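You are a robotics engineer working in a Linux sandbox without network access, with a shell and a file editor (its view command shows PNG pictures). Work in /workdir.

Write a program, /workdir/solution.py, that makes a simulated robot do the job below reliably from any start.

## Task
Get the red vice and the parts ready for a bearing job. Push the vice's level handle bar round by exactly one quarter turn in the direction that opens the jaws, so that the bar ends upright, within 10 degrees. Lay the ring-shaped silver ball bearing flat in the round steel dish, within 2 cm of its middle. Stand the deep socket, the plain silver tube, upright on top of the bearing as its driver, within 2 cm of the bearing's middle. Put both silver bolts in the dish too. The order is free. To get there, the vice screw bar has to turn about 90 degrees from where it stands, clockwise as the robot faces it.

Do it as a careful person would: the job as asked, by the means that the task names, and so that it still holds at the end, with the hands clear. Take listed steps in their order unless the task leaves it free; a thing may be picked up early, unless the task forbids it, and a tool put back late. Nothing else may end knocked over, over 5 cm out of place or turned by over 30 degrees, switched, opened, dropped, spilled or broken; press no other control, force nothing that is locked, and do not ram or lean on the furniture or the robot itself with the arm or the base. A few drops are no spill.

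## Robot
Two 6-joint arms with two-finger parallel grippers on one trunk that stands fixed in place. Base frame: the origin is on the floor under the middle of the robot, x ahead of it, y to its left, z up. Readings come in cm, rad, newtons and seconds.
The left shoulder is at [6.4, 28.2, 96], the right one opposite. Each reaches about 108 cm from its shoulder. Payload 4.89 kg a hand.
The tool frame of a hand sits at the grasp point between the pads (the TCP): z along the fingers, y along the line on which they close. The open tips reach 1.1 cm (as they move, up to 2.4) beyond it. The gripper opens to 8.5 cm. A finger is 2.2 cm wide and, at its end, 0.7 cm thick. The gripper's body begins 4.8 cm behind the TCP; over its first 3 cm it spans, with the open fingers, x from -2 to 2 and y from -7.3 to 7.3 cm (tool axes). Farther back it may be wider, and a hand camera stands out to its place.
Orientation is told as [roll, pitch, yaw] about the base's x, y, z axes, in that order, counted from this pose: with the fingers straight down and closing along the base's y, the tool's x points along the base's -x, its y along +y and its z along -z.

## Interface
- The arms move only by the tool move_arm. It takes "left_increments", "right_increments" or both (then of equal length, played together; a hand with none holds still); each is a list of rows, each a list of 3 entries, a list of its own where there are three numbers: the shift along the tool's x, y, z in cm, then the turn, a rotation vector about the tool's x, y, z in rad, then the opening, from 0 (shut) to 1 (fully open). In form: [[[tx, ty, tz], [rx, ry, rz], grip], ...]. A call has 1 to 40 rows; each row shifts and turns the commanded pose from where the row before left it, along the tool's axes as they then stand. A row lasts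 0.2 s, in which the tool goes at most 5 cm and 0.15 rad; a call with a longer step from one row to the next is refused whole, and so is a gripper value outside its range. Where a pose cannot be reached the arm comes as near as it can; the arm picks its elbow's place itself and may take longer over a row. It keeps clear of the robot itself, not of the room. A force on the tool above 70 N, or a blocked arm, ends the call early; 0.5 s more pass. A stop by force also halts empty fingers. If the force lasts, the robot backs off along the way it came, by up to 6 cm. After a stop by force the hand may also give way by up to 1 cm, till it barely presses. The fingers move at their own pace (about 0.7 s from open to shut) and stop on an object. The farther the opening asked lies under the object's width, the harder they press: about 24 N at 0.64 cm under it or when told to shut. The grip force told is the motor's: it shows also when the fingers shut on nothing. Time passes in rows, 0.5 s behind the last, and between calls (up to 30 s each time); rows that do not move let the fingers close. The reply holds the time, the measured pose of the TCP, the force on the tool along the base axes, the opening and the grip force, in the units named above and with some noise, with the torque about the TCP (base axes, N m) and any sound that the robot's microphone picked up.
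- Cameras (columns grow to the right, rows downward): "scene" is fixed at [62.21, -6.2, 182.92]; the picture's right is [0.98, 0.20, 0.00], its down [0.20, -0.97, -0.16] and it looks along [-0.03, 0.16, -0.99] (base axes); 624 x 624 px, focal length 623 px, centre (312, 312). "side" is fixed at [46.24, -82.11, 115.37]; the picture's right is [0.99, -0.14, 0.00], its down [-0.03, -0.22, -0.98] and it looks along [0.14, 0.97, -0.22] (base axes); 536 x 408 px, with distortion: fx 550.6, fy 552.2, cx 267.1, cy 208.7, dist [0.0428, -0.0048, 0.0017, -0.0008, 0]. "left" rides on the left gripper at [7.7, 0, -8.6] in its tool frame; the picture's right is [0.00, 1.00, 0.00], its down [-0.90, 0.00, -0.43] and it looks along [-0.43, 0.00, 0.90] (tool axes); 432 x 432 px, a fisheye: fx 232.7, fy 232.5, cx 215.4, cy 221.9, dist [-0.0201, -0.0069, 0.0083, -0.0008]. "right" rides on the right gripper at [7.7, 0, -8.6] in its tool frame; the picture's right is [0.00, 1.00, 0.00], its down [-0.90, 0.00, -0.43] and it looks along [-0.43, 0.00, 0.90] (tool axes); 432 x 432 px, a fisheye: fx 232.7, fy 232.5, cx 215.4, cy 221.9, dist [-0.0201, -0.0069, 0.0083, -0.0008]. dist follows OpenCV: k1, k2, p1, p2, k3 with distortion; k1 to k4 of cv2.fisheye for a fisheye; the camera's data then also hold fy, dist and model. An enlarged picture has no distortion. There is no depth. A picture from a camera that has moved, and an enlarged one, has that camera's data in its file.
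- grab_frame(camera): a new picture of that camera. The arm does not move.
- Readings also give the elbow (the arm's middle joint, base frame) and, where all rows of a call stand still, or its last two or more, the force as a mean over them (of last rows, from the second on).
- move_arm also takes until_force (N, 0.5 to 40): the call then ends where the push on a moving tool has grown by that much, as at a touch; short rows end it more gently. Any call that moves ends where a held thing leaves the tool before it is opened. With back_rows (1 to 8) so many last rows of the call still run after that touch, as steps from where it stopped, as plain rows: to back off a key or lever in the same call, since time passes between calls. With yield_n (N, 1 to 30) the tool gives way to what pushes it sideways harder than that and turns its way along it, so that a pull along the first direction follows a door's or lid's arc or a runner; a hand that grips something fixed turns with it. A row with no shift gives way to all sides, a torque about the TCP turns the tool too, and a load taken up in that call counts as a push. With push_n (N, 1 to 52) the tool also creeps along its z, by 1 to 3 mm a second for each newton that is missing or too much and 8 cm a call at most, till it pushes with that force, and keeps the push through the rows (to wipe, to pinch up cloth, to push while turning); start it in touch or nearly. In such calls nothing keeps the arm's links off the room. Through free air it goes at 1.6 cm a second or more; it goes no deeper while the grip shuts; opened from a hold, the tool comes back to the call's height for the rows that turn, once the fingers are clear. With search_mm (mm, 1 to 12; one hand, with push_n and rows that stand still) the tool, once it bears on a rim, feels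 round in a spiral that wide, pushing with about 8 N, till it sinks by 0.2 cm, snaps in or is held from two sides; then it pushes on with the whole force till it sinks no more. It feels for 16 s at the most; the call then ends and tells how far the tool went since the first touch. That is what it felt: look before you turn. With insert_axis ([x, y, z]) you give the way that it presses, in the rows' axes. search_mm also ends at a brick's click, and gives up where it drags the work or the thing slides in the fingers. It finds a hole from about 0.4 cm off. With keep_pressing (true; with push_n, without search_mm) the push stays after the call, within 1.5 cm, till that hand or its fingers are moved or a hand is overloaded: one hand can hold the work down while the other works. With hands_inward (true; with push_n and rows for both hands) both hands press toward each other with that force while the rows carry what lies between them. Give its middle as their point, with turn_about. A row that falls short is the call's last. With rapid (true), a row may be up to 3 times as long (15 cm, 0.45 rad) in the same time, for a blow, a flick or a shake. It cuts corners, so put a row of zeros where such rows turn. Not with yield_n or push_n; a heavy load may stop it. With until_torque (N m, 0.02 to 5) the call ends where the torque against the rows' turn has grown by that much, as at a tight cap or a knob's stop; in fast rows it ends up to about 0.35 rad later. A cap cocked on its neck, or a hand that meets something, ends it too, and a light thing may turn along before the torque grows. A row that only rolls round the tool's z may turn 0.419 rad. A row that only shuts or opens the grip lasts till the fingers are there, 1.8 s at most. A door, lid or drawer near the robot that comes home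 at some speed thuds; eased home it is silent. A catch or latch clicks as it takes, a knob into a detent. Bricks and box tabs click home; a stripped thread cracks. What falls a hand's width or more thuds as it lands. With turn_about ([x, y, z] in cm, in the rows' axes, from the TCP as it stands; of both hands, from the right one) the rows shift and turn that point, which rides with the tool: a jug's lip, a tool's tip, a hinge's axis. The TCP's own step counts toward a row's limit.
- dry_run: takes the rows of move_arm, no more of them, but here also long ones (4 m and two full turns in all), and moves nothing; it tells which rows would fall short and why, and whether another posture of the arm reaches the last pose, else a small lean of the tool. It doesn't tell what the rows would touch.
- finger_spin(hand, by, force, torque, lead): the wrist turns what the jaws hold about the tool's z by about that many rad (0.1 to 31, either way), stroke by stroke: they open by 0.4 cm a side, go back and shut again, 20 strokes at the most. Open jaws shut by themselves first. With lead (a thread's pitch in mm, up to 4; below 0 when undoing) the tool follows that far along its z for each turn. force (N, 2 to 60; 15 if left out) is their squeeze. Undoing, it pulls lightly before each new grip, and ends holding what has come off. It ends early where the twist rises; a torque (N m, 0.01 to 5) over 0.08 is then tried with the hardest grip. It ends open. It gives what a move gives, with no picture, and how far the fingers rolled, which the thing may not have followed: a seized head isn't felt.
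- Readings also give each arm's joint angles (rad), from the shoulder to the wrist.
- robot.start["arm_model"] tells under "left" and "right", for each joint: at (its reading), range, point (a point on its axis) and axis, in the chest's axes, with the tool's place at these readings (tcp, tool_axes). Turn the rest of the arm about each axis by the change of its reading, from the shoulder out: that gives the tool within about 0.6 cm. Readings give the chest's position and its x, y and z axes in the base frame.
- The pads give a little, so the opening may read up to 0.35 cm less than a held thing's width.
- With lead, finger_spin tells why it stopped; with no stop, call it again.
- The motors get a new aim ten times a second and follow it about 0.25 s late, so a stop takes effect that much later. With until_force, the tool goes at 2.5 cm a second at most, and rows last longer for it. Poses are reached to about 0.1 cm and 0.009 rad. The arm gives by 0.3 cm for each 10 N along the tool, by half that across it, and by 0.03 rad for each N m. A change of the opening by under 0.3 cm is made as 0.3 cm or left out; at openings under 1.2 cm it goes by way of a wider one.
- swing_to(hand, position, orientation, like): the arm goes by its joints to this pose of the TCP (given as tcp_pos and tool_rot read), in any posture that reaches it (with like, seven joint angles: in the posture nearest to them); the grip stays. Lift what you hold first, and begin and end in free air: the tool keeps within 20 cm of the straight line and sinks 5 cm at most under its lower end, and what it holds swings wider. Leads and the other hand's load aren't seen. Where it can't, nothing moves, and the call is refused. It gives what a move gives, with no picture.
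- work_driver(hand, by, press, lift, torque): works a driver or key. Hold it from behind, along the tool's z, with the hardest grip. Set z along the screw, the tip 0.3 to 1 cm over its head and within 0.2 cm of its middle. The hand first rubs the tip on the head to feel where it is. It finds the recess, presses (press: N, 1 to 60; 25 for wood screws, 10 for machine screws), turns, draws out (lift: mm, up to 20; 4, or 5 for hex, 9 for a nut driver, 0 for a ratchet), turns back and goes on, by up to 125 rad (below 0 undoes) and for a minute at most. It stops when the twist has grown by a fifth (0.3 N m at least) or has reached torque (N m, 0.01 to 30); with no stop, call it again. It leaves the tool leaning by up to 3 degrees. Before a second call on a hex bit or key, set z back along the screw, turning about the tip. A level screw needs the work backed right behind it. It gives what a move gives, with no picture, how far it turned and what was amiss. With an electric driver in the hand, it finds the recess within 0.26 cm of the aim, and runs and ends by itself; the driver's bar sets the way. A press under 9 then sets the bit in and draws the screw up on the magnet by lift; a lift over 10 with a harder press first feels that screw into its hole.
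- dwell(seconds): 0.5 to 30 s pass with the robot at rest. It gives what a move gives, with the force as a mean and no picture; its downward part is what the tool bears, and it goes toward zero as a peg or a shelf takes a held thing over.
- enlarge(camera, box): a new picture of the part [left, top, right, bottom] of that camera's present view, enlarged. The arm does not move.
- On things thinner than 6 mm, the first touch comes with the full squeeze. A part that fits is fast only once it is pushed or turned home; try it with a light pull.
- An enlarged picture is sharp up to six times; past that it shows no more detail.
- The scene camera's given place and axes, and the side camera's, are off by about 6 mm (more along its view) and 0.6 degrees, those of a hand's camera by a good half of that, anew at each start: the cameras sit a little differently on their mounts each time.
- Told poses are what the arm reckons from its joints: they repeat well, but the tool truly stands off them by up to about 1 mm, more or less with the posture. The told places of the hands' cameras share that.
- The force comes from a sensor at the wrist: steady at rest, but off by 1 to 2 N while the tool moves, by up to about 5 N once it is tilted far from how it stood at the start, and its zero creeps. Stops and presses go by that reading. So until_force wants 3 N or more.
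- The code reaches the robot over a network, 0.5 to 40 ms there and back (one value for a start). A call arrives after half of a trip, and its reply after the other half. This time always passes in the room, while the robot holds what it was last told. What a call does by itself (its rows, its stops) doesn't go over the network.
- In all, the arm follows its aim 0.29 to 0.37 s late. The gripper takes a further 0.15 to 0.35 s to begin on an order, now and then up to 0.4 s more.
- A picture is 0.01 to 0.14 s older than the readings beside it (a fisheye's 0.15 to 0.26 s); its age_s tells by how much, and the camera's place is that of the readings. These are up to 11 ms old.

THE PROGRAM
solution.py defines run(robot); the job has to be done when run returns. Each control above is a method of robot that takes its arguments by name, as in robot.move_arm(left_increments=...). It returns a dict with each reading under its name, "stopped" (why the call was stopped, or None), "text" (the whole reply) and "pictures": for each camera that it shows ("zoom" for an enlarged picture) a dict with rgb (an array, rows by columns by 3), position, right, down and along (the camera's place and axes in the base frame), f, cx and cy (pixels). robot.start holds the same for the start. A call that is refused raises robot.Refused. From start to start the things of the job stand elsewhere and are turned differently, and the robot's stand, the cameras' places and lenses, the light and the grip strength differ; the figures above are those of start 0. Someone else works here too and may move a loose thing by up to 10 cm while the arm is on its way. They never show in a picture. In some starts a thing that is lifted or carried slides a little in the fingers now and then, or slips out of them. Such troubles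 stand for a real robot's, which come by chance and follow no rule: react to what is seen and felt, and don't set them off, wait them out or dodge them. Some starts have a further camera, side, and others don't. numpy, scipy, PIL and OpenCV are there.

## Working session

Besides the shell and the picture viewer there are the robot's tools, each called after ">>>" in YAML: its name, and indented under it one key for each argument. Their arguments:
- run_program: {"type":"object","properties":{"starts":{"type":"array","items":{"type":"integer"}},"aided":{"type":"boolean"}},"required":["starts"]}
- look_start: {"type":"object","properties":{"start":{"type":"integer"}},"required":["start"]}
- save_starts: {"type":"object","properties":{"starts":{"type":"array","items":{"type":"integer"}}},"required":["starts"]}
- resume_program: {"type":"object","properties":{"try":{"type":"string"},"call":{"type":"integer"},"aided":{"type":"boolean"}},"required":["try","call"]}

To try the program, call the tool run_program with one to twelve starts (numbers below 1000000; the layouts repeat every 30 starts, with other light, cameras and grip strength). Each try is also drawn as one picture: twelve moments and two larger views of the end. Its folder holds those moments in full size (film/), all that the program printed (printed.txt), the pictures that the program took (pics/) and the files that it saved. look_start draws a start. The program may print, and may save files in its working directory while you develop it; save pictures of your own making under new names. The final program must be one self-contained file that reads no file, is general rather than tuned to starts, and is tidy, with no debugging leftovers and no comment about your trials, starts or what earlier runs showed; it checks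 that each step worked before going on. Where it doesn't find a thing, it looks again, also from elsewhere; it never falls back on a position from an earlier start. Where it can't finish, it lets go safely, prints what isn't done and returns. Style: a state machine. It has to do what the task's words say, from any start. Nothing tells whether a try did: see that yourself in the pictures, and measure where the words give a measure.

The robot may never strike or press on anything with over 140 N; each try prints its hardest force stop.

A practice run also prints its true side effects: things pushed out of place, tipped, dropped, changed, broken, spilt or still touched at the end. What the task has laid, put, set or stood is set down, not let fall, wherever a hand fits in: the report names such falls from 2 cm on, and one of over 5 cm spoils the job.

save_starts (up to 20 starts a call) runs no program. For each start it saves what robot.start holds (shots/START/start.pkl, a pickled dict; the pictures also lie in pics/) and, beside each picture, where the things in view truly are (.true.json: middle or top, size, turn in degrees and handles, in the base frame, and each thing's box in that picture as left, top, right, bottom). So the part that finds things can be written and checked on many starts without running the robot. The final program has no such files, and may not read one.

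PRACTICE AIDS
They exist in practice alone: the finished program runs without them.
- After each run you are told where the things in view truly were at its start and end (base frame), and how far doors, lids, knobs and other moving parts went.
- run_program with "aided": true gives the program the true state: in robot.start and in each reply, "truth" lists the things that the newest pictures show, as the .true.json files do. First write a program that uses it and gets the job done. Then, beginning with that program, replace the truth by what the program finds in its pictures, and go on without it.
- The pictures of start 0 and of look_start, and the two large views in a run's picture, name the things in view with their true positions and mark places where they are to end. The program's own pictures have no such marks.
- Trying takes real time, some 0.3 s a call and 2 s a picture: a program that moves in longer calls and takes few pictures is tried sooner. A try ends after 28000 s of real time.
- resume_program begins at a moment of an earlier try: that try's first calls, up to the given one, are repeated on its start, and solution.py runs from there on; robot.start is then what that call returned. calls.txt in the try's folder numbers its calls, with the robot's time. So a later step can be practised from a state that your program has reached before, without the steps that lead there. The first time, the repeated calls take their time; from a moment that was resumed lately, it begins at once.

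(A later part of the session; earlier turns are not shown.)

```bash
cd /workdir; ls; ls runs | tail -20; wc -l src/*.py dev/trace.py; cat runs/009_start6/log.txt | cut -c1-220 | head -150
```

```text
dev
pics
runs
shots
solution.py
src
start0
005_start15
005_start18
005_start19
005_start44
005_start6
005_start7
006_start0
007_start0
008_start0
008_start1
008_start2
008_start3
008_start4
008_start5
008_start6
008_start7
008_start8
008_start9
009_start11
009_start6
  103 src/00_head.py
  120 src/10_camera.py
  335 src/30_world.py
  237 src/40_plan.py
  262 src/50_eyes.py
  369 src/60_job.py
   57 dev/trace.py
 1483 total
calibrate>find_vice [45 cpu 9] bench 80.05 marks 4792
      pic13 rough vice[54.81, 11.85, 84.65] h0.0 a0.0 s0.59
      pic13 fine vice[54.76, 11.8, 84.65] h0.0 a0.0 s0.62
      pic14 rough dish[86.36, 30.96, 80.05] s0.51
      pic15 rough dish[86.06, 31.26, 80.05] s0.70
      pic15 fine dish[86.11, 31.26, 80.05] s0.73
find_vice>survey [45 cpu 11] vice[54.76, 11.8, 84.65] h0.0 a0.0 s0.62 dish [86.11, 31.26, 80.05]
      pic16 rough dish[86.11, 31.26, 80.05] s0.70
      pic16 fine dish[86.11, 31.26, 80.05] s0.74
      pic17 fine socket~[81.56, 28.71, 82.7] h93 s0.23
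      pic18 fine bearing[69.47, -27.12, 80.65] h0 s0.26
      pic18 fine socket[70.72, -26.62, 83.05] h0 s0.71
      pic18 fine socket[63.12, -27.02, 83.05] h0 s0.27
      pic20 fine bearing[68.82, 1.12, 80.65] h0 s0.78
      pic20 fine bolt[69.62, 1.32, 80.9] h94 s0.18
      pic20 fine bolt[60.72, 3.27, 80.9] h93 s0.12
      pic23 fine bolt[88.89, -26.97, 80.9] h53 s0.52
      pic23 fine bolt[83.79, -19.57, 80.9] h137 s0.45
survey>feel_bench [45 cpu 21] dish[86.11, 31.26] socket[70.72, -26.62, 83.05] h0 s0.71 bearing[68.82, 1.12, 80.65] h0 s0.78 bolt[88.89, -26.97, 80.9] h53 s0.52 bolt[83.79, -19.57, 80.9] h137 s0.45
    REACH left hand out of reach, approached as far as the arm can: row 20 (row 20: joint 3 at its end (1 is at the shoulder); short by 1.8 cm and 0.017 rad)
    stop left fell short err [-11.75, 1.74, 36.63] w 0.0 F [0.0, -0.2, 0.4]
    REACH left hand out of reach, approached as far as the arm can: row 1 (row 1: joint 3 at its end (1 is at the shoulder); short by 3.3 cm and 0.0 rad)
    stop left fell short err [-0.05, 0.1, -6.81] w 0.0 F [-0.1, -0.3, 0.3]
feel_bench>survey [75 cpu 21] bench 80.05 marks 4792
      pic24 rough dish[86.11, 31.26, 80.05] s0.71
      pic24 fine dish[86.11, 31.26, 80.05] s0.74
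      pic25 fine socket~[81.26, 28.71, 82.7] h87 s0.23
      pic26 fine bearing[69.52, -27.07, 80.65] h0 s0.27
      pic26 fine socket[70.72, -26.57, 83.05] h0 s0.77
      pic27 fine bearing[68.87, 1.12, 80.65] h0 s0.80
      pic27 fine bolt[69.67, 1.32, 80.9] h87 s0.19
      pic28 fine bolt[88.89, -26.97, 80.9] h53 s0.52
      pic29 fine bolt[83.79, -19.57, 80.9] h137 s0.50
survey>feel_bench [79 cpu 26] dish[86.11, 31.26] socket[70.72, -26.57, 83.05] h0 s0.77 bearing[68.87, 1.12, 80.65] h0 s0.80 bolt[88.89, -26.97, 80.9] h53 s0.52 bolt[83.79, -19.57, 80.9] h137 s0.50
    stop left stopped in row 20 (left hand): TOUCH; the commanded pose now lies on t err [0.15, -0.06, 1.44] w 0.0 F [0.6, 0.7, 1.6]
feel_bench>find_vice [100 cpu 27] bench 80.00 marks 4789
      pic30 rough vice[54.74, 11.76, 84.6] h0.0 a0.0 s0.59
      pic30 fine vice[54.79, 11.81, 84.6] h0.0 a0.0 s0.61
      pic31 rough dish[86.11, 31.26, 80.0] s0.71
      pic31 fine dish[86.11, 31.26, 80.0] s0.74
find_vice>turn_bar [106 cpu 29] vice[54.79, 11.81, 84.6] h0.0 a0.0 s0.61 dish [86.11, 31.26, 80.0]
      pic32 rough vice[54.79, 12.01, 84.6] h0.0 a-2.0 s0.63
      pic32 fine vice[54.79, 12.01, 84.65] h0.0 a0.0 s0.73
turn_bar>turn_bar [133 cpu 30] 
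      pic33 rough vice[54.79, 12.01, 84.6] h0.0 a90.0 s0.52
      pic33 fine vice[54.79, 11.96, 84.65] h0.0 a89.0 s0.65
turn_bar>survey [140 cpu 32] 
      pic34 rough dish[86.11, 31.26, 80.0] s0.71
      pic34 fine dish[86.11, 31.26, 80.0] s0.74
      pic35 fine socket~[81.46, 28.71, 82.65] h90 s0.24
      pic36 fine bearing[69.52, -27.12, 80.6] h0 s0.27
      pic36 fine socket[70.72, -26.57, 83.0] h0 s0.77
      pic37 fine bearing[68.87, 1.12, 80.6] h0 s0.80
      pic37 fine bolt[69.62, 1.32, 80.85] h93 s0.19
      pic38 fine bolt[88.89, -26.97, 80.85] h53 s0.53
      pic39 fine bolt[83.79, -19.62, 80.85] h133 s0.50
survey>choose [143 cpu 37] dish[86.11, 31.26] socket[70.72, -26.57, 83.0] h0 s0.77 bearing[68.87, 1.12, 80.6] h0 s0.80 bolt[88.89, -26.97, 80.85] h53 s0.53 bolt[83.79, -19.62, 80.85] h133 s0.50
choose>approach [143 cpu 39] right bolt[88.89, -26.97, 80.85] h53 s0.53 bench [88.89, -26.97, 82.65, 0.0, 0.0, 0.93] open 2.7 -> [74.46, -9.54, 82.65, 0.0, 0.0, -0.65] cost 0.9
      pic40 fine bolt[88.79, -27.17, 80.85] h53 s0.43
approach>grasp [157 cpu 39] bolt[88.79, -27.17, 80.85] h53 s0.43 | truth g race[68.9, 1.2, 80.6] y-27 t0 s dish[86.3, 31.4, 82.1] y173 t0 socket[70.7, -26.6, 83.0] y-149 t0 bolt[89.0, -27.0, 80.9] y-128 t0 bolt[83.7, -19
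grasp>carry [167 cpu 39] w 0.96
carry>set_down [171 cpu 39] 
    stop right stopped in row 15 (right hand): TOUCH; the commanded pose now lies on  err [0.04, 0.02, 0.89] w 0.96 F [0.0, -0.4, 0.6]
set_down>survey [182 cpu 39] 
      pic41 rough dish[86.11, 31.26, 80.0] s0.71
      pic41 fine dish[86.11, 31.26, 80.0] s0.74
      pic42 fine socket~[81.46, 28.71, 82.65] h90 s0.24
      pic43 fine bearing[69.47, -27.12, 80.6] h0 s0.27
      pic43 fine socket[70.72, -26.57, 83.0] h0 s0.77
      pic44 fine bearing[68.87, 1.12, 80.6] h0 s0.79
      pic44 fine bolt[69.62, 1.32, 80.85] h93 s0.19
      pic45 fine bolt[83.79, -19.62, 80.85] h133 s0.50
      pic46 fine bolt[74.6, -9.61, 80.85] h-34 s0.54
survey>choose [187 cpu 44] dish[86.11, 31.26] socket[70.72, -26.57, 83.0] h0 s0.77 bearing[68.87, 1.12, 80.6] h0 s0.79 bolt[83.79, -19.62, 80.85] h133 s0.50 bolt[74.6, -9.61, 80.85] h-34 s0.54
choose>approach [187 cpu 55] right bolt[83.79, -19.62, 80.85] h133 s0.50 bench [83.79, -19.62, 82.65, 0.0, 0.0, -0.8] open 2.7 -> [80.46, -1.54, 82.65, 0.0, 0.0, -0.53] cost 1.1
      pic47 fine bolt[83.59, -19.57, 80.85] h133 s0.35
approach>grasp [208 cpu 55] bolt[83.59, -19.57, 80.85] h133 s0.35 | truth g race[68.9, 1.2, 80.6] y-27 t0 s dish[86.3, 31.4, 82.1] y173 t0 socket[70.7, -26.6, 83.0] y-149 t0 bolt[74.8, -9.6, 80.9] y143 t0 bolt[83.7, -19.
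grasp>carry [218 cpu 55] w 0.96
carry>set_down [222 cpu 55] 
    stop right stopped in row 16 (right hand): TOUCH; the commanded pose now lies on  err [0.01, -0.04, 0.87] w 0.96 F [0.0, -0.6, 1.8]
set_down>survey [233 cpu 55] 
      pic48 rough dish[86.11, 31.26, 80.0] s0.71
      pic48 fine dish[86.11, 31.26, 80.0] s0.74
      pic49 fine socket~[81.46, 28.71, 82.65] h90 s0.24
      pic50 fine bearing[69.52, -27.12, 80.6] h0 s0.28
      pic50 fine socket[70.72, -26.57, 83.0] h0 s0.77
      pic51 fine bearing[68.87, 1.12, 80.6] h0 s0.79
      pic51 fine bolt[69.62, 1.32, 80.85] h93 s0.19
      pic52 fine bolt[74.6, -9.61, 80.85] h-34 s0.53
      pic53 fine bolt[80.71, -1.73, 80.85] h150 s0.56
survey>choose [238 cpu 60] dish[86.11, 31.26] socket[70.72, -26.57, 83.0] h0 s0.77 bearing[68.87, 1.12, 80.6] h0 s0.79 bolt[74.6, -9.61, 80.85] h-34 s0.53 bolt[80.71, -1.73, 80.85] h150 s0.56
choose>approach [238 cpu 76] left bolt[74.6, -9.61, 80.85] h-34 s0.53 DISH [74.6, -9.61, 82.65, 0.0, 0.0, -0.59] open 2.7 -> [89.56, 30.79, 84.04, 0.1, 0.0, 1.44] cost 4.2
      pic54 fine bolt[74.5, -9.71, 80.85] h-34 s0.55
approach>grasp [267 cpu 77] bolt[74.5, -9.71, 80.85] h-34 s0.55 | truth g race[68.9, 1.2, 80.6] y-27 t0 s dish[86.3, 31.4, 82.1] y173 t0 socket[70.7, -26.6, 83.0] y-149 t0 bolt[74.8, -9.6, 80.9] y143 t0 bolt[80.6, -1.7, 
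grasp>carry [276 cpu 77] w 0.96
carry>replan [280 cpu 77] 
replan>carry [280 cpu 78] left bolt[74.5, -9.71, 80.85] h-34 s0.55 DISH [74.5, -9.71, 82.65, 0.0, 0.0, -0.59] open 2.7 -> [89.37, 30.83, 84.04, 0.1, 0.0, 1.69] cost 4.2
carry>replan [284 cpu 78] 
replan>carry [284 cpu 79] left bolt[74.5, -9.71, 80.85] h-34 s0.55 DISH [74.5, -9.71, 82.65, 0.0, 0.0, -0.59] open 2.7 -> [88.99, 30.09, 84.04, -0.1, 0.0, 1.19] cost 4.2
carry>replan [288 cpu 79] 
replan>carry [288 cpu 80] left bolt[74.5, -9.71, 80.85] h-34 s0.55 DISH [74.5, -9.71, 82.65, 0.0, 0.0, -0.59] open 2.7 -> [89.08, 30.05, 84.64, -0.1, 0.0, 1.44] cost 4.2
carry>replan [292 cpu 80] 
replan>carry [292 cpu 81] left bolt[74.5, -9.71, 80.85] h-34 s0.55 DISH [74.5, -9.71, 82.65, 0.0, 0.0, -0.59] open 2.7 -> [89.59, 30.86, 84.64, -0.1, 0.0, 1.69] cost 4.2
carry>replan [296 cpu 81] 
replan>carry [296 cpu 82] left bolt[74.5, -9.71, 80.85] h-34 s0.55 DISH [74.5, -9.71, 82.65, 0.0, 0.0, -0.59] open 2.7 -> [89.56, 30.79, 84.04, 0.1, 0.0, 1.44] cost 4.2
carry>replan [299 cpu 82] 
replan>carry [299 cpu 82] left bolt[74.5, -9.71, 80.85] h-34 s0.55 DISH [74.5, -9.71, 82.65, 0.0, 0.0, -0.59] open 2.7 -> [89.37, 30.83, 84.04, 0.1, 0.0, 1.69] cost 4.2
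carry>replan [303 cpu 83] 
replan>carry [303 cpu 83] left bolt[74.5, -9.71, 80.85] h-34 s0.55 DISH [74.5, -9.71, 82.65, 0.0, 0.0, -0.59] open 2.7 -> [88.99, 30.09, 84.04, -0.1, 0.0, 1.19] cost 4.2
carry>replan [307 cpu 84] 
replan>carry [307 cpu 84] left bolt[74.5, -9.71, 80.85] h-34 s0.55 DISH [74.5, -9.71, 82.65, 0.0, 0.0, -0.59] open 2.7 -> [83.11, 30.1, 84.04, 0.1, 0.0, 1.69] cost 4.2
carry>replan [311 cpu 84] 
replan>finish [311 cpu 84] left bolt[74.5, -9.71, 80.85] h-34 s0.55 DISH [74.5, -9.71, 82.65, 0.0, 0.0, -0.59] open 2.7 -> [83.11, 30.1, 84.04, 0.1, 0.0, 1.69] cost 4.2
    stop left stopped in row 14 (left hand): TOUCH; the commanded pose now lies on t err [0.01, -0.01, 26.53] w 0.96 F [-0.1, 0.9, 1.3]
finish>None [324 cpu 85] 
```

```bash
cd /workdir; cat src/00_head.py src/10_camera.py
```

```text
"""Get the vice and the parts ready for a bearing job.

A state machine (class Job) calibrates the cameras on the bench's grain, pushes the vice's bar
round and then moves one part at a time, looking at the whole bench again after each, until the
pictures show the job done.

Units are cm, rad and N. A pose is [x, y, z, roll, pitch, yaw] of a TCP in the base frame.
"""
from collections import Counter
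from dataclasses import dataclass, replace
from functools import lru_cache
from itertools import product

import cv2
import numpy as np
from scipy import ndimage
from scipy.optimize import least_squares
from scipy.spatial import KDTree
from scipy.spatial.transform import Rotation

# Sizes of the things of the job.
BEARING_RADIUS, BEARING_HEIGHT = 2.0, 1.2
SOCKET_RADIUS, SOCKET_LENGTH = 1.25, 6.0
BOLT_LENGTH, SHANK_RADIUS, HEAD_RADIUS, HEAD_LENGTH, BOLT_AXIS_HEIGHT = 5.8, 0.5, 0.98, 0.7, 0.85
DISH_RADIUS, DISH_HEIGHT, DISH_FLOOR_RADIUS, DISH_FLOOR_HEIGHT = 7.6, 4.2, 6.3, 1.4
BAR_HALF_LENGTH, BAR_RADIUS, BAR_HEIGHT, HUB_RADIUS = 7.6, 0.45, 4.6, 1.3
# The vice as blocks from the middle of its bar: (from, to) along the screw, half width, top above the bench.
VICE_BLOCKS = [(6.5, 19.3, 7.6, 1.6), (15.0, 17.6, 7.3, 2.4), (10.0, 19.8, 4.1, 7.4), (4.4, 10.0, 7.4, 11.7),
               (1.7, 12.5, 4.1, 11.7), (-1.4, 1.7, 1.4, 13.0)]
CLUTTER_HEIGHT = 13.5  # nothing on the bench stands higher, but for the grinder
WANTED = {"bolt": 2, "bearing": 1, "socket": 1}

FULL_OPENING = 8.5
WIDEST_ANGLE = 1.05  # off its axis that a camera is used
UP = np.array([0.0, 0.0, 1.0])


# ---------------------------------------------------------------------------------------------
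# Geometry

def axes_of(poses):
    """The tool's x, y and z axes (columns) at one pose or many."""
    angles = np.asarray(poses, float)[..., 3:]
    return Rotation.from_euler("xyz", angles).as_matrix() @ np.diag([-1.0, 1.0, -1.0])


def level(heading):
    """The level unit vector(s) with this heading."""
    return np.stack([np.cos(heading), np.sin(heading), np.zeros_like(heading, float)], -1)


def heading_of(vector):
    return np.arctan2(vector[..., 1], vector[..., 0])


def wrapped(angle):
    return (angle + np.pi) % (2 * np.pi) - np.pi


def apart(a, b):
    """Distance in the plane of the bench."""
    return np.linalg.norm(np.asarray(a)[..., :2] - np.asarray(b)[..., :2], axis=-1)


def moved(pose, shift):
    return np.asarray(pose, float) + np.r_[shift, 0, 0, 0]


def combinations(*choices):
    """Every combination of the choices, as one array for each."""
    return np.array(list(product(*choices)), float).T


def unit(vector):
    return vector / (np.linalg.norm(vector) + 1e-9)


def ring(centre, axis, radius, towards=None, spread=np.pi):
    """A circle as rows [point, tangent], or its arc that spreads so far to either side of a direction."""
    first = np.linalg.svd(axis[None])[2][1] if towards is None else unit(towards - (towards @ axis) * axis)
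    second = np.cross(axis, first)
    turn = np.linspace(-spread, spread, 4 + int(20 * spread * radius))[:, None]
    return np.c_[centre + radius * (np.cos(turn) * first + np.sin(turn) * second),
                 np.cos(turn) * second - np.sin(turn) * first]


def line(start, end):
    """A straight line as rows [point, tangent]."""
    points = np.linspace(start, end, 2 + int(10 * np.linalg.norm(end - start)))
    return np.c_[points, np.tile(unit(end - start), (len(points), 1))]


def flanks(start, end, radius, eye):
    """The two straight edges of a cylinder's outline."""
    side = radius * unit(np.cross(end - start, eye - start))
    return np.r_[line(start + side, end + side), line(start - side, end - side)]


def rims(start, end, radius, eye):
    """What the eye sees of the circles at a cylinder's ends."""
    axis = unit(end - start)
    return np.concatenate([ring(centre, axis, radius, eye - centre, np.pi if (eye - centre) @ outward > 0 else np.pi / 2)
                           for centre, outward in ((start, -axis), (end, axis))])


# ---------------------------------------------------------------------------------------------
# Cameras

class View:
    """A picture and its camera. The fix (shift, rotation vector) corrects the camera's told place."""

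    def __init__(self, picture, fix=np.zeros(6), blind=None):
        self.picture, self.rgb = picture, picture["rgb"]
        self.usable = np.pad(np.ones(np.subtract(self.rgb.shape[:2], 4), bool), 2)
        if blind is not None:
            self.usable &= ~blind
        told = np.array([picture["right"], picture["down"], picture["along"]], float)
        self.position = picture["position"] + fix[:3] @ told
        self.axes = Rotation.from_rotvec(fix[3:]).as_matrix().T @ told

    def pixels(self, points):
        """Column and row of each point; far outside the picture if it is not in front of the camera."""
        picture = self.picture
        x, y, z = np.moveaxis((points - self.position) @ self.axes.T, -1, 0)
        off_axis = np.arctan2(np.hypot(x, y), z)
        if picture.get("model") == "fisheye":
            scale = off_axis * np.polyval([*picture["dist"][::-1], 1], off_axis ** 2) / (np.hypot(x, y) + 1e-9)
        else:
            scale = 1 / np.maximum(z, 1e-3)
        pixels = np.stack([picture["f"] * scale * x + picture["cx"],
                           picture.get("fy", picture["f"]) * scale * y + picture["cy"]], -1) - 0.5
        return np.where(off_axis[..., None] < WIDEST_ANGLE, pixels, -1e4)

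    def shows(self, points, mask=True):
        """Which points are in the picture, and within the mask if there is one."""
        pixels = np.clip(np.round(self.pixels(points)).astype(int), 0, np.array(self.usable.shape[::-1]) - 1)
        return (self.usable & mask)[pixels[..., 1], pixels[..., 0]]

    def sharpness(self, point):
        """Pixels to a cm at this point."""
        return self.picture["f"] / np.linalg.norm(point - self.position)

    def on_plane(self, points, origin, normal=UP):
        """Where the rays through the points meet a plane."""
        rays = points - self.position
        return self.position + rays * (((origin - self.position) @ normal) / (rays @ normal))[..., None]

    def colours(self, points, scale):
        """The picture at a grid of points, smoothed to suit that many points to a cm."""
        blur = 0.4 * self.sharpness(points.mean((0, 1))) / scale
        image = self.rgb.astype(np.float32)
        if blur > 0.5:
            image = cv2.GaussianBlur(image, (0, 0), blur)
        return cv2.remap(image, self.pixels(points).astype(np.float32), None, cv2.INTER_LINEAR,
                         borderMode=cv2.BORDER_REPLICATE)


def grid_round(centre, half, scale, plane=np.eye(3)):
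    """A grid of points round the centre; its columns go along the plane's first axis, its rows along the second."""
    columns, rows = np.round(np.broadcast_to(half, 2) * scale)
    return centre + np.stack(np.meshgrid(np.arange(-columns, columns + 1), np.arange(-rows, rows + 1)), -1) @ plane[:2] / scale


def grain_features(view, centre, half):
    """Marks in the bench's grain: their places, their rays in the camera's axes and their descriptors."""
    scale = 8
    grid = grid_round(centre, half, scale)
    grey = np.log(view.colours(grid, 2 * scale).sum(2) + 10)
    grain = cv2.GaussianBlur(grey, (0, 0), 1) - cv2.GaussianBlur(grey, (0, 0), 12)
    grain = np.clip(128 + 500 * grain, 0, 255).astype(np.uint8)
    sift = cv2.SIFT_create(contrastThreshold=0.02)
    found = sift.detect(grain, cv2.erode(view.shows(grid).astype(np.uint8), np.ones((9, 9))))
    marks, descriptors = sift.compute(grain, [cv2.KeyPoint(*mark.pt, mark.size, 0, mark.response, mark.octave)
                                              for mark in {mark.pt: mark for mark in found}.values()])
    places = grid[0, 0] + np.array([[*mark.pt, 0.25] for mark in marks]).reshape(-1, 3) / scale - 0.25 / scale
    return places, (places - view.position) @ view.axes.T, descriptors


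class Calibration:
    """The cameras' fixes and the bench's height that make pictures from many places agree on its grain."""
    CAMERAS = ("left", "right", "scene")
    SPREAD = np.repeat([0.3, 0.005, 0.3, 0.005, 0.6, 0.01], 3)  # of the fixes

    def __init__(self, shots, centre, half):
        self.shots, self.pairs = shots, []
        self.values = np.r_[np.zeros(18), centre[2]]
        features = [grain_features(View(picture), centre, half) for _, picture in shots]
        for i, j in zip(*np.triu_indices(len(shots), 1)):
            (places, rays, marks), (other_places, other_rays, other_marks) = features[i], features[j]
            if shots[i][0] == shots[j][0] == "scene" or min(len(places), len(other_places)) < 5:
                continue
            matches = [(a.queryIdx, a.trainIdx) for a, b in cv2.BFMatcher().knnMatch(marks, other_marks, 2)
                       if a.distance < 0.7 * b.distance and apart(places[a.queryIdx], other_places[a.trainIdx]) < 6]
            if matches:
                first, second = np.transpose(matches)
                self.pairs.append((i, j, rays[first], other_rays[second]))

    @property
    def height(self):
        return self.values[18]

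    def fix(self, camera):
        return self.values[6 * self.CAMERAS.index(camera):][:6]

    def places(self, values):
        """Where each mark lies according to the first and to the second picture that shows it."""
        views = [View(picture, values[6 * self.CAMERAS.index(camera):][:6]) for camera, picture in self.shots]
        return np.concatenate([[views[k].on_plane(views[k].position + rays @ views[k].axes, values[18] * UP)[:, :2]
                                for k, rays in ((i, first), (j, second))] for i, j, first, second in self.pairs], 1)

    def solve(self, height=None):
        """Fit the fixes, and the height unless it is given. Returns the marks on which the pictures agree."""
        def residuals(values, weights):
            gaps = np.subtract(*self.places(values)) * weights[:, None]
            return np.r_[gaps.ravel() / 0.2, values[:18] / self.SPREAD, 0 if height is None else 500 * (values[18] - height)]

        for tolerance in (2, 1, 0.5, 0.25, 0.12, 0.08, 0.08):
            weights = 1 / (1 + (apart(*self.places(self.values)) / tolerance) ** 2)
            self.values = least_squares(residuals, self.values, args=[weights], x_scale=np.r_[self.SPREAD, 1], max_nfev=2).x
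        first, second = self.places(self.values)
        marks = first[apart(first, second) < 0.15]
        marks = marks[KDTree(marks).query_ball_point(marks, 3, return_length=True) > 5]
        return np.c_[marks, np.full(len(marks), self.height)]
```

```bash
cd /workdir; cat src/30_world.py
```

```text
# ---------------------------------------------------------------------------------------------
# What stands on the bench

def corner_distance(*excess):
    """Signed distance to a solid, from how far a point is outside it along each of its axes."""
    outside = np.sqrt(sum(np.maximum(e, 0) ** 2 for e in excess))
    return outside + np.minimum(np.maximum.reduce(excess), 0)


@dataclass(eq=False)
class Part:
    """A loose part. Its axis points up if it stands, and to the head if it is a bolt."""
    kind: str
    centre: np.ndarray
    axis: np.ndarray
    score: float = 1.0
    covered: bool = False  # a bearing with the socket on it

    @classmethod
    def resting(cls, kind, place, axis=UP):
        part = cls(kind, place, axis)
        return replace(part, centre=place + part.rest_height * UP)

    @property
    def lying(self):
        return abs(self.axis[2]) < 0.5

    @property
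    def width(self):
        return 2 * {"bearing": BEARING_RADIUS, "socket": SOCKET_RADIUS, "bolt": SHANK_RADIUS}[self.kind]

    @property
    def rest_height(self):
        """Height of its middle above what it rests on."""
        if self.kind == "socket":
            return SOCKET_RADIUS if self.lying else SOCKET_LENGTH / 2
        return BEARING_HEIGHT / 2 if self.kind == "bearing" else BOLT_AXIS_HEIGHT

    def cylinders(self):
        """Its shape: (middle along the axis, half length, radius) of each cylinder."""
        if self.kind == "bolt":
            return [(0, BOLT_LENGTH / 2, SHANK_RADIUS), ((BOLT_LENGTH - HEAD_LENGTH) / 2, HEAD_LENGTH / 2, HEAD_RADIUS)]
        return [(0, (BEARING_HEIGHT if self.kind == "bearing" else SOCKET_LENGTH) / 2, self.width / 2)]

    def distance(self, points):
        offset = points - self.centre
        along = offset @ self.axis
        across = np.sqrt(np.maximum((offset ** 2).sum(-1) - along ** 2, 0))
        return np.minimum.reduce([corner_distance(abs(along - middle) - half, across - radius)
                                  for middle, half, radius in self.cylinders()])

    def surface(self):
        """Points spread over its surface."""
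        first, second = np.linalg.svd(self.axis[None])[2][1:]
        points = []
        for middle, half, radius in self.cylinders():
            along, turn = combinations(np.linspace(middle - half, middle + half, 2 + int(half)),
                                       np.linspace(0, 2 * np.pi, 4 + int(6 * radius), endpoint=False))
            points.append(np.outer(along, self.axis)
                          + radius * (np.outer(np.cos(turn), first) + np.outer(np.sin(turn), second)))
        return self.centre + np.concatenate(points)

    def features(self, eye):
        """What it shows to the eye: groups of sharp edges, and groups of broad bright streaks."""
        axis, half = self.axis, self.cylinders()[0][1]
        start, end = self.centre - half * axis, self.centre + half * axis
        if self.kind == "bearing":
            pairs = [(BEARING_RADIUS, 1.65)] + [(1.25, 0.85)] * (not self.covered)
            return [np.concatenate([ring(end, axis, radius) for radius in pair]) for pair in pairs], []
        if self.kind == "bolt":
            neck = end - HEAD_LENGTH * axis
            crest = ring(start, axis, SHANK_RADIUS, eye - self.centre, 0.8)
            thread = np.concatenate([crest + np.r_[shift, 0, 0, 0] for shift in np.linspace(0, neck - start, 30)])
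            return [thread, np.r_[rims(neck, end, 0.9, eye), flanks(neck, end, 0.9, eye)]], np.array_split(line(start, neck), 2)
        if self.lying:
            return [rims(start, end, SOCKET_RADIUS, eye), flanks(start, end, SOCKET_RADIUS, eye)], []
        return [ring(end, axis, SOCKET_RADIUS), ring(end, axis, SOCKET_RADIUS - 0.3)], []


@dataclass(eq=False)
class Dish:
    centre: np.ndarray  # of its foot
    score: float = 1.0
    rim_only: bool = False

    def features(self, eye):
        rim = ring(self.centre + DISH_HEIGHT * UP, UP, DISH_RADIUS - 0.05)
        floor = ring(self.centre + (DISH_FLOOR_HEIGHT - 0.15) * UP, UP, DISH_FLOOR_RADIUS + 0.15)
        return np.array_split(rim, 3) if self.rim_only else [rim, floor], []


@dataclass(eq=False)
class Vice:
    centre: np.ndarray  # of the bar
    heading: float  # of the screw, away from the robot
    angle: float = 0.0  # of the bar, clockwise from level
    score: float = 1.0

    def local(self, points):
        """Coordinates along the screw and to the left of it, and the height above the bench."""
        offset = points - self.centre
        return offset @ level(self.heading), offset @ level(self.heading + np.pi / 2), offset[..., 2] + BAR_HEIGHT

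    def distance(self, points):
        along, left, height = self.local(points)
        return np.minimum.reduce([
            corner_distance(abs(along - (near + far) / 2) - (far - near) / 2, abs(left) - half, height - top)
            for near, far, half, top in VICE_BLOCKS])

    def bar_point(self, angle, left, up=0.0):
        """A point that turns with the bar: left and up from the hub while the bar is level."""
        across = left * np.cos(angle) - up * np.sin(angle)
        height = left * np.sin(angle) + up * np.cos(angle)
        return self.centre + np.multiply.outer(across, level(self.heading + np.pi / 2)) + np.multiply.outer(height, UP)

    def features(self, eye):
        screw = HUB_RADIUS * level(self.heading)
        hub = self.centre - screw, self.centre + screw, HUB_RADIUS, eye
        rods = [flanks(*self.bar_point(self.angle, side * np.array([1.8, BAR_HALF_LENGTH - 0.8])), BAR_RADIUS, eye)
                for side in (-1, 1)]
        knobs = [ring(end, unit(eye - end), 0.6) for end in self.bar_point(self.angle, BAR_HALF_LENGTH * np.array([-1, 1]))]
        return rods + [np.concatenate([flanks(*hub), rims(*hub), *knobs])], []


@dataclass(eq=False)
class Clutter:
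    """Distances to everything else that stands tall on the bench, on a 1 cm grid."""
    corner: np.ndarray
    distances: np.ndarray

    def distance(self, points):
        cells = np.moveaxis(points - self.corner, -1, 0)
        return ndimage.map_coordinates(self.distances, cells, order=1, mode="nearest")


class World:
    """What is known of the bench and the things on it."""

    def __init__(self):
        self.bench = None  # height of its top
        self.outline = None  # polygon within which it is known to be
        self.vice = self.clutter = None
        self.dish = None  # the middle of its foot
        self.parts = []

    def of_kind(self, kind):
        return [part for part in self.parts if part.kind == kind]

    def first(self, kind):
        return next(iter(self.of_kind(kind)), None)

    def missing(self):
        return [kind for kind, count in WANTED.items() if len(self.of_kind(kind)) < count]

    def in_dish(self, point):
        return self.dish is not None and apart(point, self.dish) < DISH_RADIUS - 0.5

    def ground(self, point):
        """The place on the bench, or on the dish's floor, under a point."""
        return np.r_[point[:2], self.bench + DISH_FLOOR_HEIGHT * self.in_dish(point)]

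    def inside_edge(self, point):
        return cv2.pointPolygonTest(self.outline, (float(point[0]), float(point[1])), True)

    def dish_distance(self, points):
        radius, height = apart(points, self.dish), points[..., 2] - self.bench
        slope = np.arctan2(DISH_RADIUS - 0.2 - DISH_FLOOR_RADIUS, DISH_HEIGHT - DISH_FLOOR_HEIGHT)
        inner = (DISH_FLOOR_RADIUS - radius) * np.cos(slope) + (height - DISH_FLOOR_HEIGHT) * np.sin(slope)
        return np.maximum(inner, corner_distance(radius - DISH_RADIUS, height - DISH_HEIGHT))

    def distance(self, points, ignore=()):
        """Distance to the nearest thing on the bench. Each counts as solid down to the bench."""
        gaps = np.full(points.shape[:-1], 50.0)
        for thing in [self.vice, self.clutter] + self.parts:
            if thing is not None and thing not in ignore:
                gaps = np.minimum(gaps, thing.distance(points))
        return gaps if self.dish is None else np.minimum(gaps, self.dish_distance(points))


# ---------------------------------------------------------------------------------------------
# The gripper and the arms

def tip_reach(opening):
    """How far the fingertips stand beyond the TCP."""
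    return np.sqrt(5.75 ** 2 - (opening / 2 - 0.55) ** 2) - 3.3


def tip_drop(axes, opening):
    """How far the lowest corner of the fingertips hangs under the point midway between them."""
    return 1.1 * abs(axes[..., 2, 0]) + (opening / 2 + 0.7) * abs(axes[..., 2, 1])


@lru_cache
def gripper_shape(opening):
    """Balls [x, y, z, radius] in the tool frame that cover the gripper; on the fingers they are points."""
    half, tip = opening / 2, tip_reach(opening)
    knuckle, elbow = (half + 3.2, tip - 4.1, 1.4), (6.7, -6.0 - 0.3 * opening, 1.4)
    outlines = [  # corners (y, z, half width in x), spacing, points across, radius
        ([(half, tip, 1.1), (half + 0.7, tip, 1.1), (half + 1.25, tip - 0.75, 1.1), knuckle], 0.5, 5, 0.0),
        ([(half, tip - 0.9, 1.1), (half, tip - 3.5, 1.1)], 1.0, 2, 0.0),
        ([(half + 0.6, tip - 4.0, 1.5), (1.3, -7.4, 1.5)], 1.2, 2, 0.6),
        ([knuckle, elbow], 1.0, 3, 0.2)]
    balls = []
    for corners, spacing, across, radius in outlines:
        for a, b in zip(corners, corners[1:]):
            for y, z, x in np.linspace(a, b, 2 + int(np.linalg.norm(np.subtract(a, b)) / spacing)):
                balls += [(share * x, side * y, z, radius) for share in np.linspace(-1, 1, across) for side in (-1, 1)]
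    balls += [(x, y, -5.4, 0.8) for x in (-1.2, 1.2) for y in (-1.5, 0, 1.5)]  # palm
    balls += [(3.2 * np.cos(a), 3.2 * np.sin(a), -9.9, 1.0) for a in np.arange(12) * np.pi / 6]  # body
    balls += [(0, 0, z, 4.5) for z in (-13, -16, -19)]
    balls += [(-4.5, y, z, 1.2) for y in (-1.7, 0, 1.7) for z in (-8.3, -10.5)]  # connector box
    balls += [(8.2, 0, -9.6, 2.4), (5.3, 0, -11.4, 1.3)]  # camera
    return np.unique(np.round(balls, 3), axis=0)


class Link:
    """The robot and its latest readings."""

    def __init__(self, robot):
        self.robot, self.reading = robot, robot.start

    def move(self, **arguments):
        self.reading = self.robot.move_arm(**arguments)
        return self.reading["stopped"]


class Arm:
    UPPER, FORE, OFFSET, WRIST, HAND = 42.5, 39.2, 13.3, 10.0, 24.2  # link lengths
    STRETCH = 81.4  # farthest from shoulder to wrist with the elbow still a little bent

    def __init__(self, link, name):
        self.link, self.name, self.side = link, name, 1 if name == "left" else -1
        start = link.robot.start
        self.base = np.add(start["chest position"], start["arm_model"][name]["point"][0])
        self.park = np.r_[self.base + [44, 0, 18], 0, 0, 0]
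        self.grip = 1.0

    @property
    def width(self):
        return self.link.reading[self.name + "_width"]

    @property
    def force(self):
        return np.array(self.link.reading[self.name + "_force"])

    @property
    def pose(self):
        """The measured pose, its yaw counted through the turn of the last joint."""
        reading = self.link.reading
        pose = np.r_[reading[self.name + "_tcp_pos"], reading[self.name + "_tool_rot"]]
        joints = reading[self.name + "_joint angles"]
        yaw = self.side * (joints[6] - joints[0])
        pose[5] = yaw + wrapped(pose[5] - yaw)
        return pose

    def unwound(self, poses):
        """The poses with each yaw counted within half a turn of the arm's own heading."""
        poses = np.array(poses, float)
        ahead = heading_of(poses[..., :3] - self.base) + 0.15 * self.side
        poses[..., 5] = ahead + wrapped(poses[..., 5] - ahead)
        return poses

    def posture(self, poses, spare=0.0):
        """For each pose: whether the arm reaches it with so much to spare, and balls that cover its links there."""
        axes = axes_of(poses)
        tool = axes[:, :, 2]
        outer = poses[:, :3] - self.HAND * tool
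        heading = heading_of(outer - self.base) + self.side * np.arcsin(
            np.minimum(self.OFFSET / apart(outer, self.base), 1))
        ahead, normal = level(heading), level(heading + np.pi / 2)
        link = np.cross(tool, normal)
        link /= np.linalg.norm(link, axis=1, keepdims=True)
        inner = outer - self.WRIST * link
        end = inner + self.side * self.OFFSET * normal
        out, up = ((end - self.base) * ahead).sum(1), end[:, 2] - self.base[2]
        stretch = np.hypot(out, up)
        rise = np.arctan2(up, out) + np.arccos(np.clip(
            (stretch ** 2 + self.UPPER ** 2 - self.FORE ** 2) / (2 * stretch * self.UPPER), -1, 1))
        elbow = self.base + self.UPPER * (np.cos(rise)[:, None] * ahead + np.sin(rise)[:, None] * UP)
        twist = np.arctan2((link * axes[:, :, 1]).sum(1), -(link * axes[:, :, 0]).sum(1))
        reached = ((stretch < self.STRETCH - spare) & (stretch > 25) & (abs(twist) < 2.8) & (abs(poses[:, 5] - heading) < 2.9)
                   & (self.side * outer[:, 1] > -24))
        balls = [outer, outer + 4 * tool, (outer + inner) / 2, inner, inner - 2.5 * link, (inner + end) / 2,
                 end + 2.5 * self.side * normal] + [end + share * (elbow - end) for share in np.arange(0, 0.7, 0.1)]
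        return reached, np.stack(balls, 1)

    def clearance(self, world, poses, opening, load=None, ignore=()):
        """Least gap between the things on the bench and the arm, its gripper and the load (points in
        the tool frame) at each pose; minus infinity where the arm doesn't reach."""
        reached, links = self.posture(poses)
        result = np.full(len(poses), -np.inf)
        shape = gripper_shape(opening)
        if load is not None:
            shape = np.r_[shape, np.c_[load, np.zeros(len(load))]]
        radii = np.r_[shape[:, 3], np.full(links.shape[1], 5.0)]
        for batch in np.array_split(np.flatnonzero(reached), 1 + reached.sum() // 200):
            if len(batch):
                hand = poses[batch, None, :3] + shape[:, :3] @ axes_of(poses[batch]).transpose(0, 2, 1)
                points = np.concatenate([hand, links[batch]], 1)
                gaps = world.distance(points, ignore)
                gaps = np.where(radii > 0, np.minimum(gaps, points[..., 2] - world.bench), gaps)
                result[batch] = (gaps - radii).min(1)
        return result

    def path(self, goals, step):
        """Poses from the present one through the goals, a row apart."""
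        poses = [self.pose]
        for goal in goals:
            change = goal - poses[-1]
            count = max(1.0, np.linalg.norm(change[:3]) / step, abs(change[3:]).sum() / 0.13)
            poses += list(np.linspace(poses[-1], goal, int(np.ceil(count)) + 1)[1:])
        return np.array(poses)

    def move(self, *goals, step=4.0, touch=None):
        """Go through the goals and come to rest. With touch (N), stop where the tool meets that force.
        Returns why the move stopped early, or None."""
        poses = self.path(goals, step)
        axes = axes_of(poses)
        rows = [[(axes[i].T @ (poses[i + 1, :3] - poses[i, :3])).tolist(),
                 Rotation.from_matrix(axes[i].T @ axes[i + 1]).as_rotvec().tolist(), self.grip]
                for i in range(len(poses) - 1)]
        rows += [[[0, 0, 0], [0, 0, 0], self.grip]] * 2
        options = {"until_force": touch} if touch else {}
        for first in range(0, len(rows), 40):
            stopped = self.link.move(**{self.name + "_increments": rows[first:first + 40]}, **options)
            if stopped:
                return stopped
        short = abs(self.pose - poses[-1])
        return "fell short" if short[:3].max() > 0.7 or short[3:].max() > 0.08 else None

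    def open_to(self, opening):
        self.grip = min(1.0, opening / FULL_OPENING)
        self.link.move(**{self.name + "_increments": [[[0, 0, 0], [0, 0, 0], self.grip]] * 4})
```

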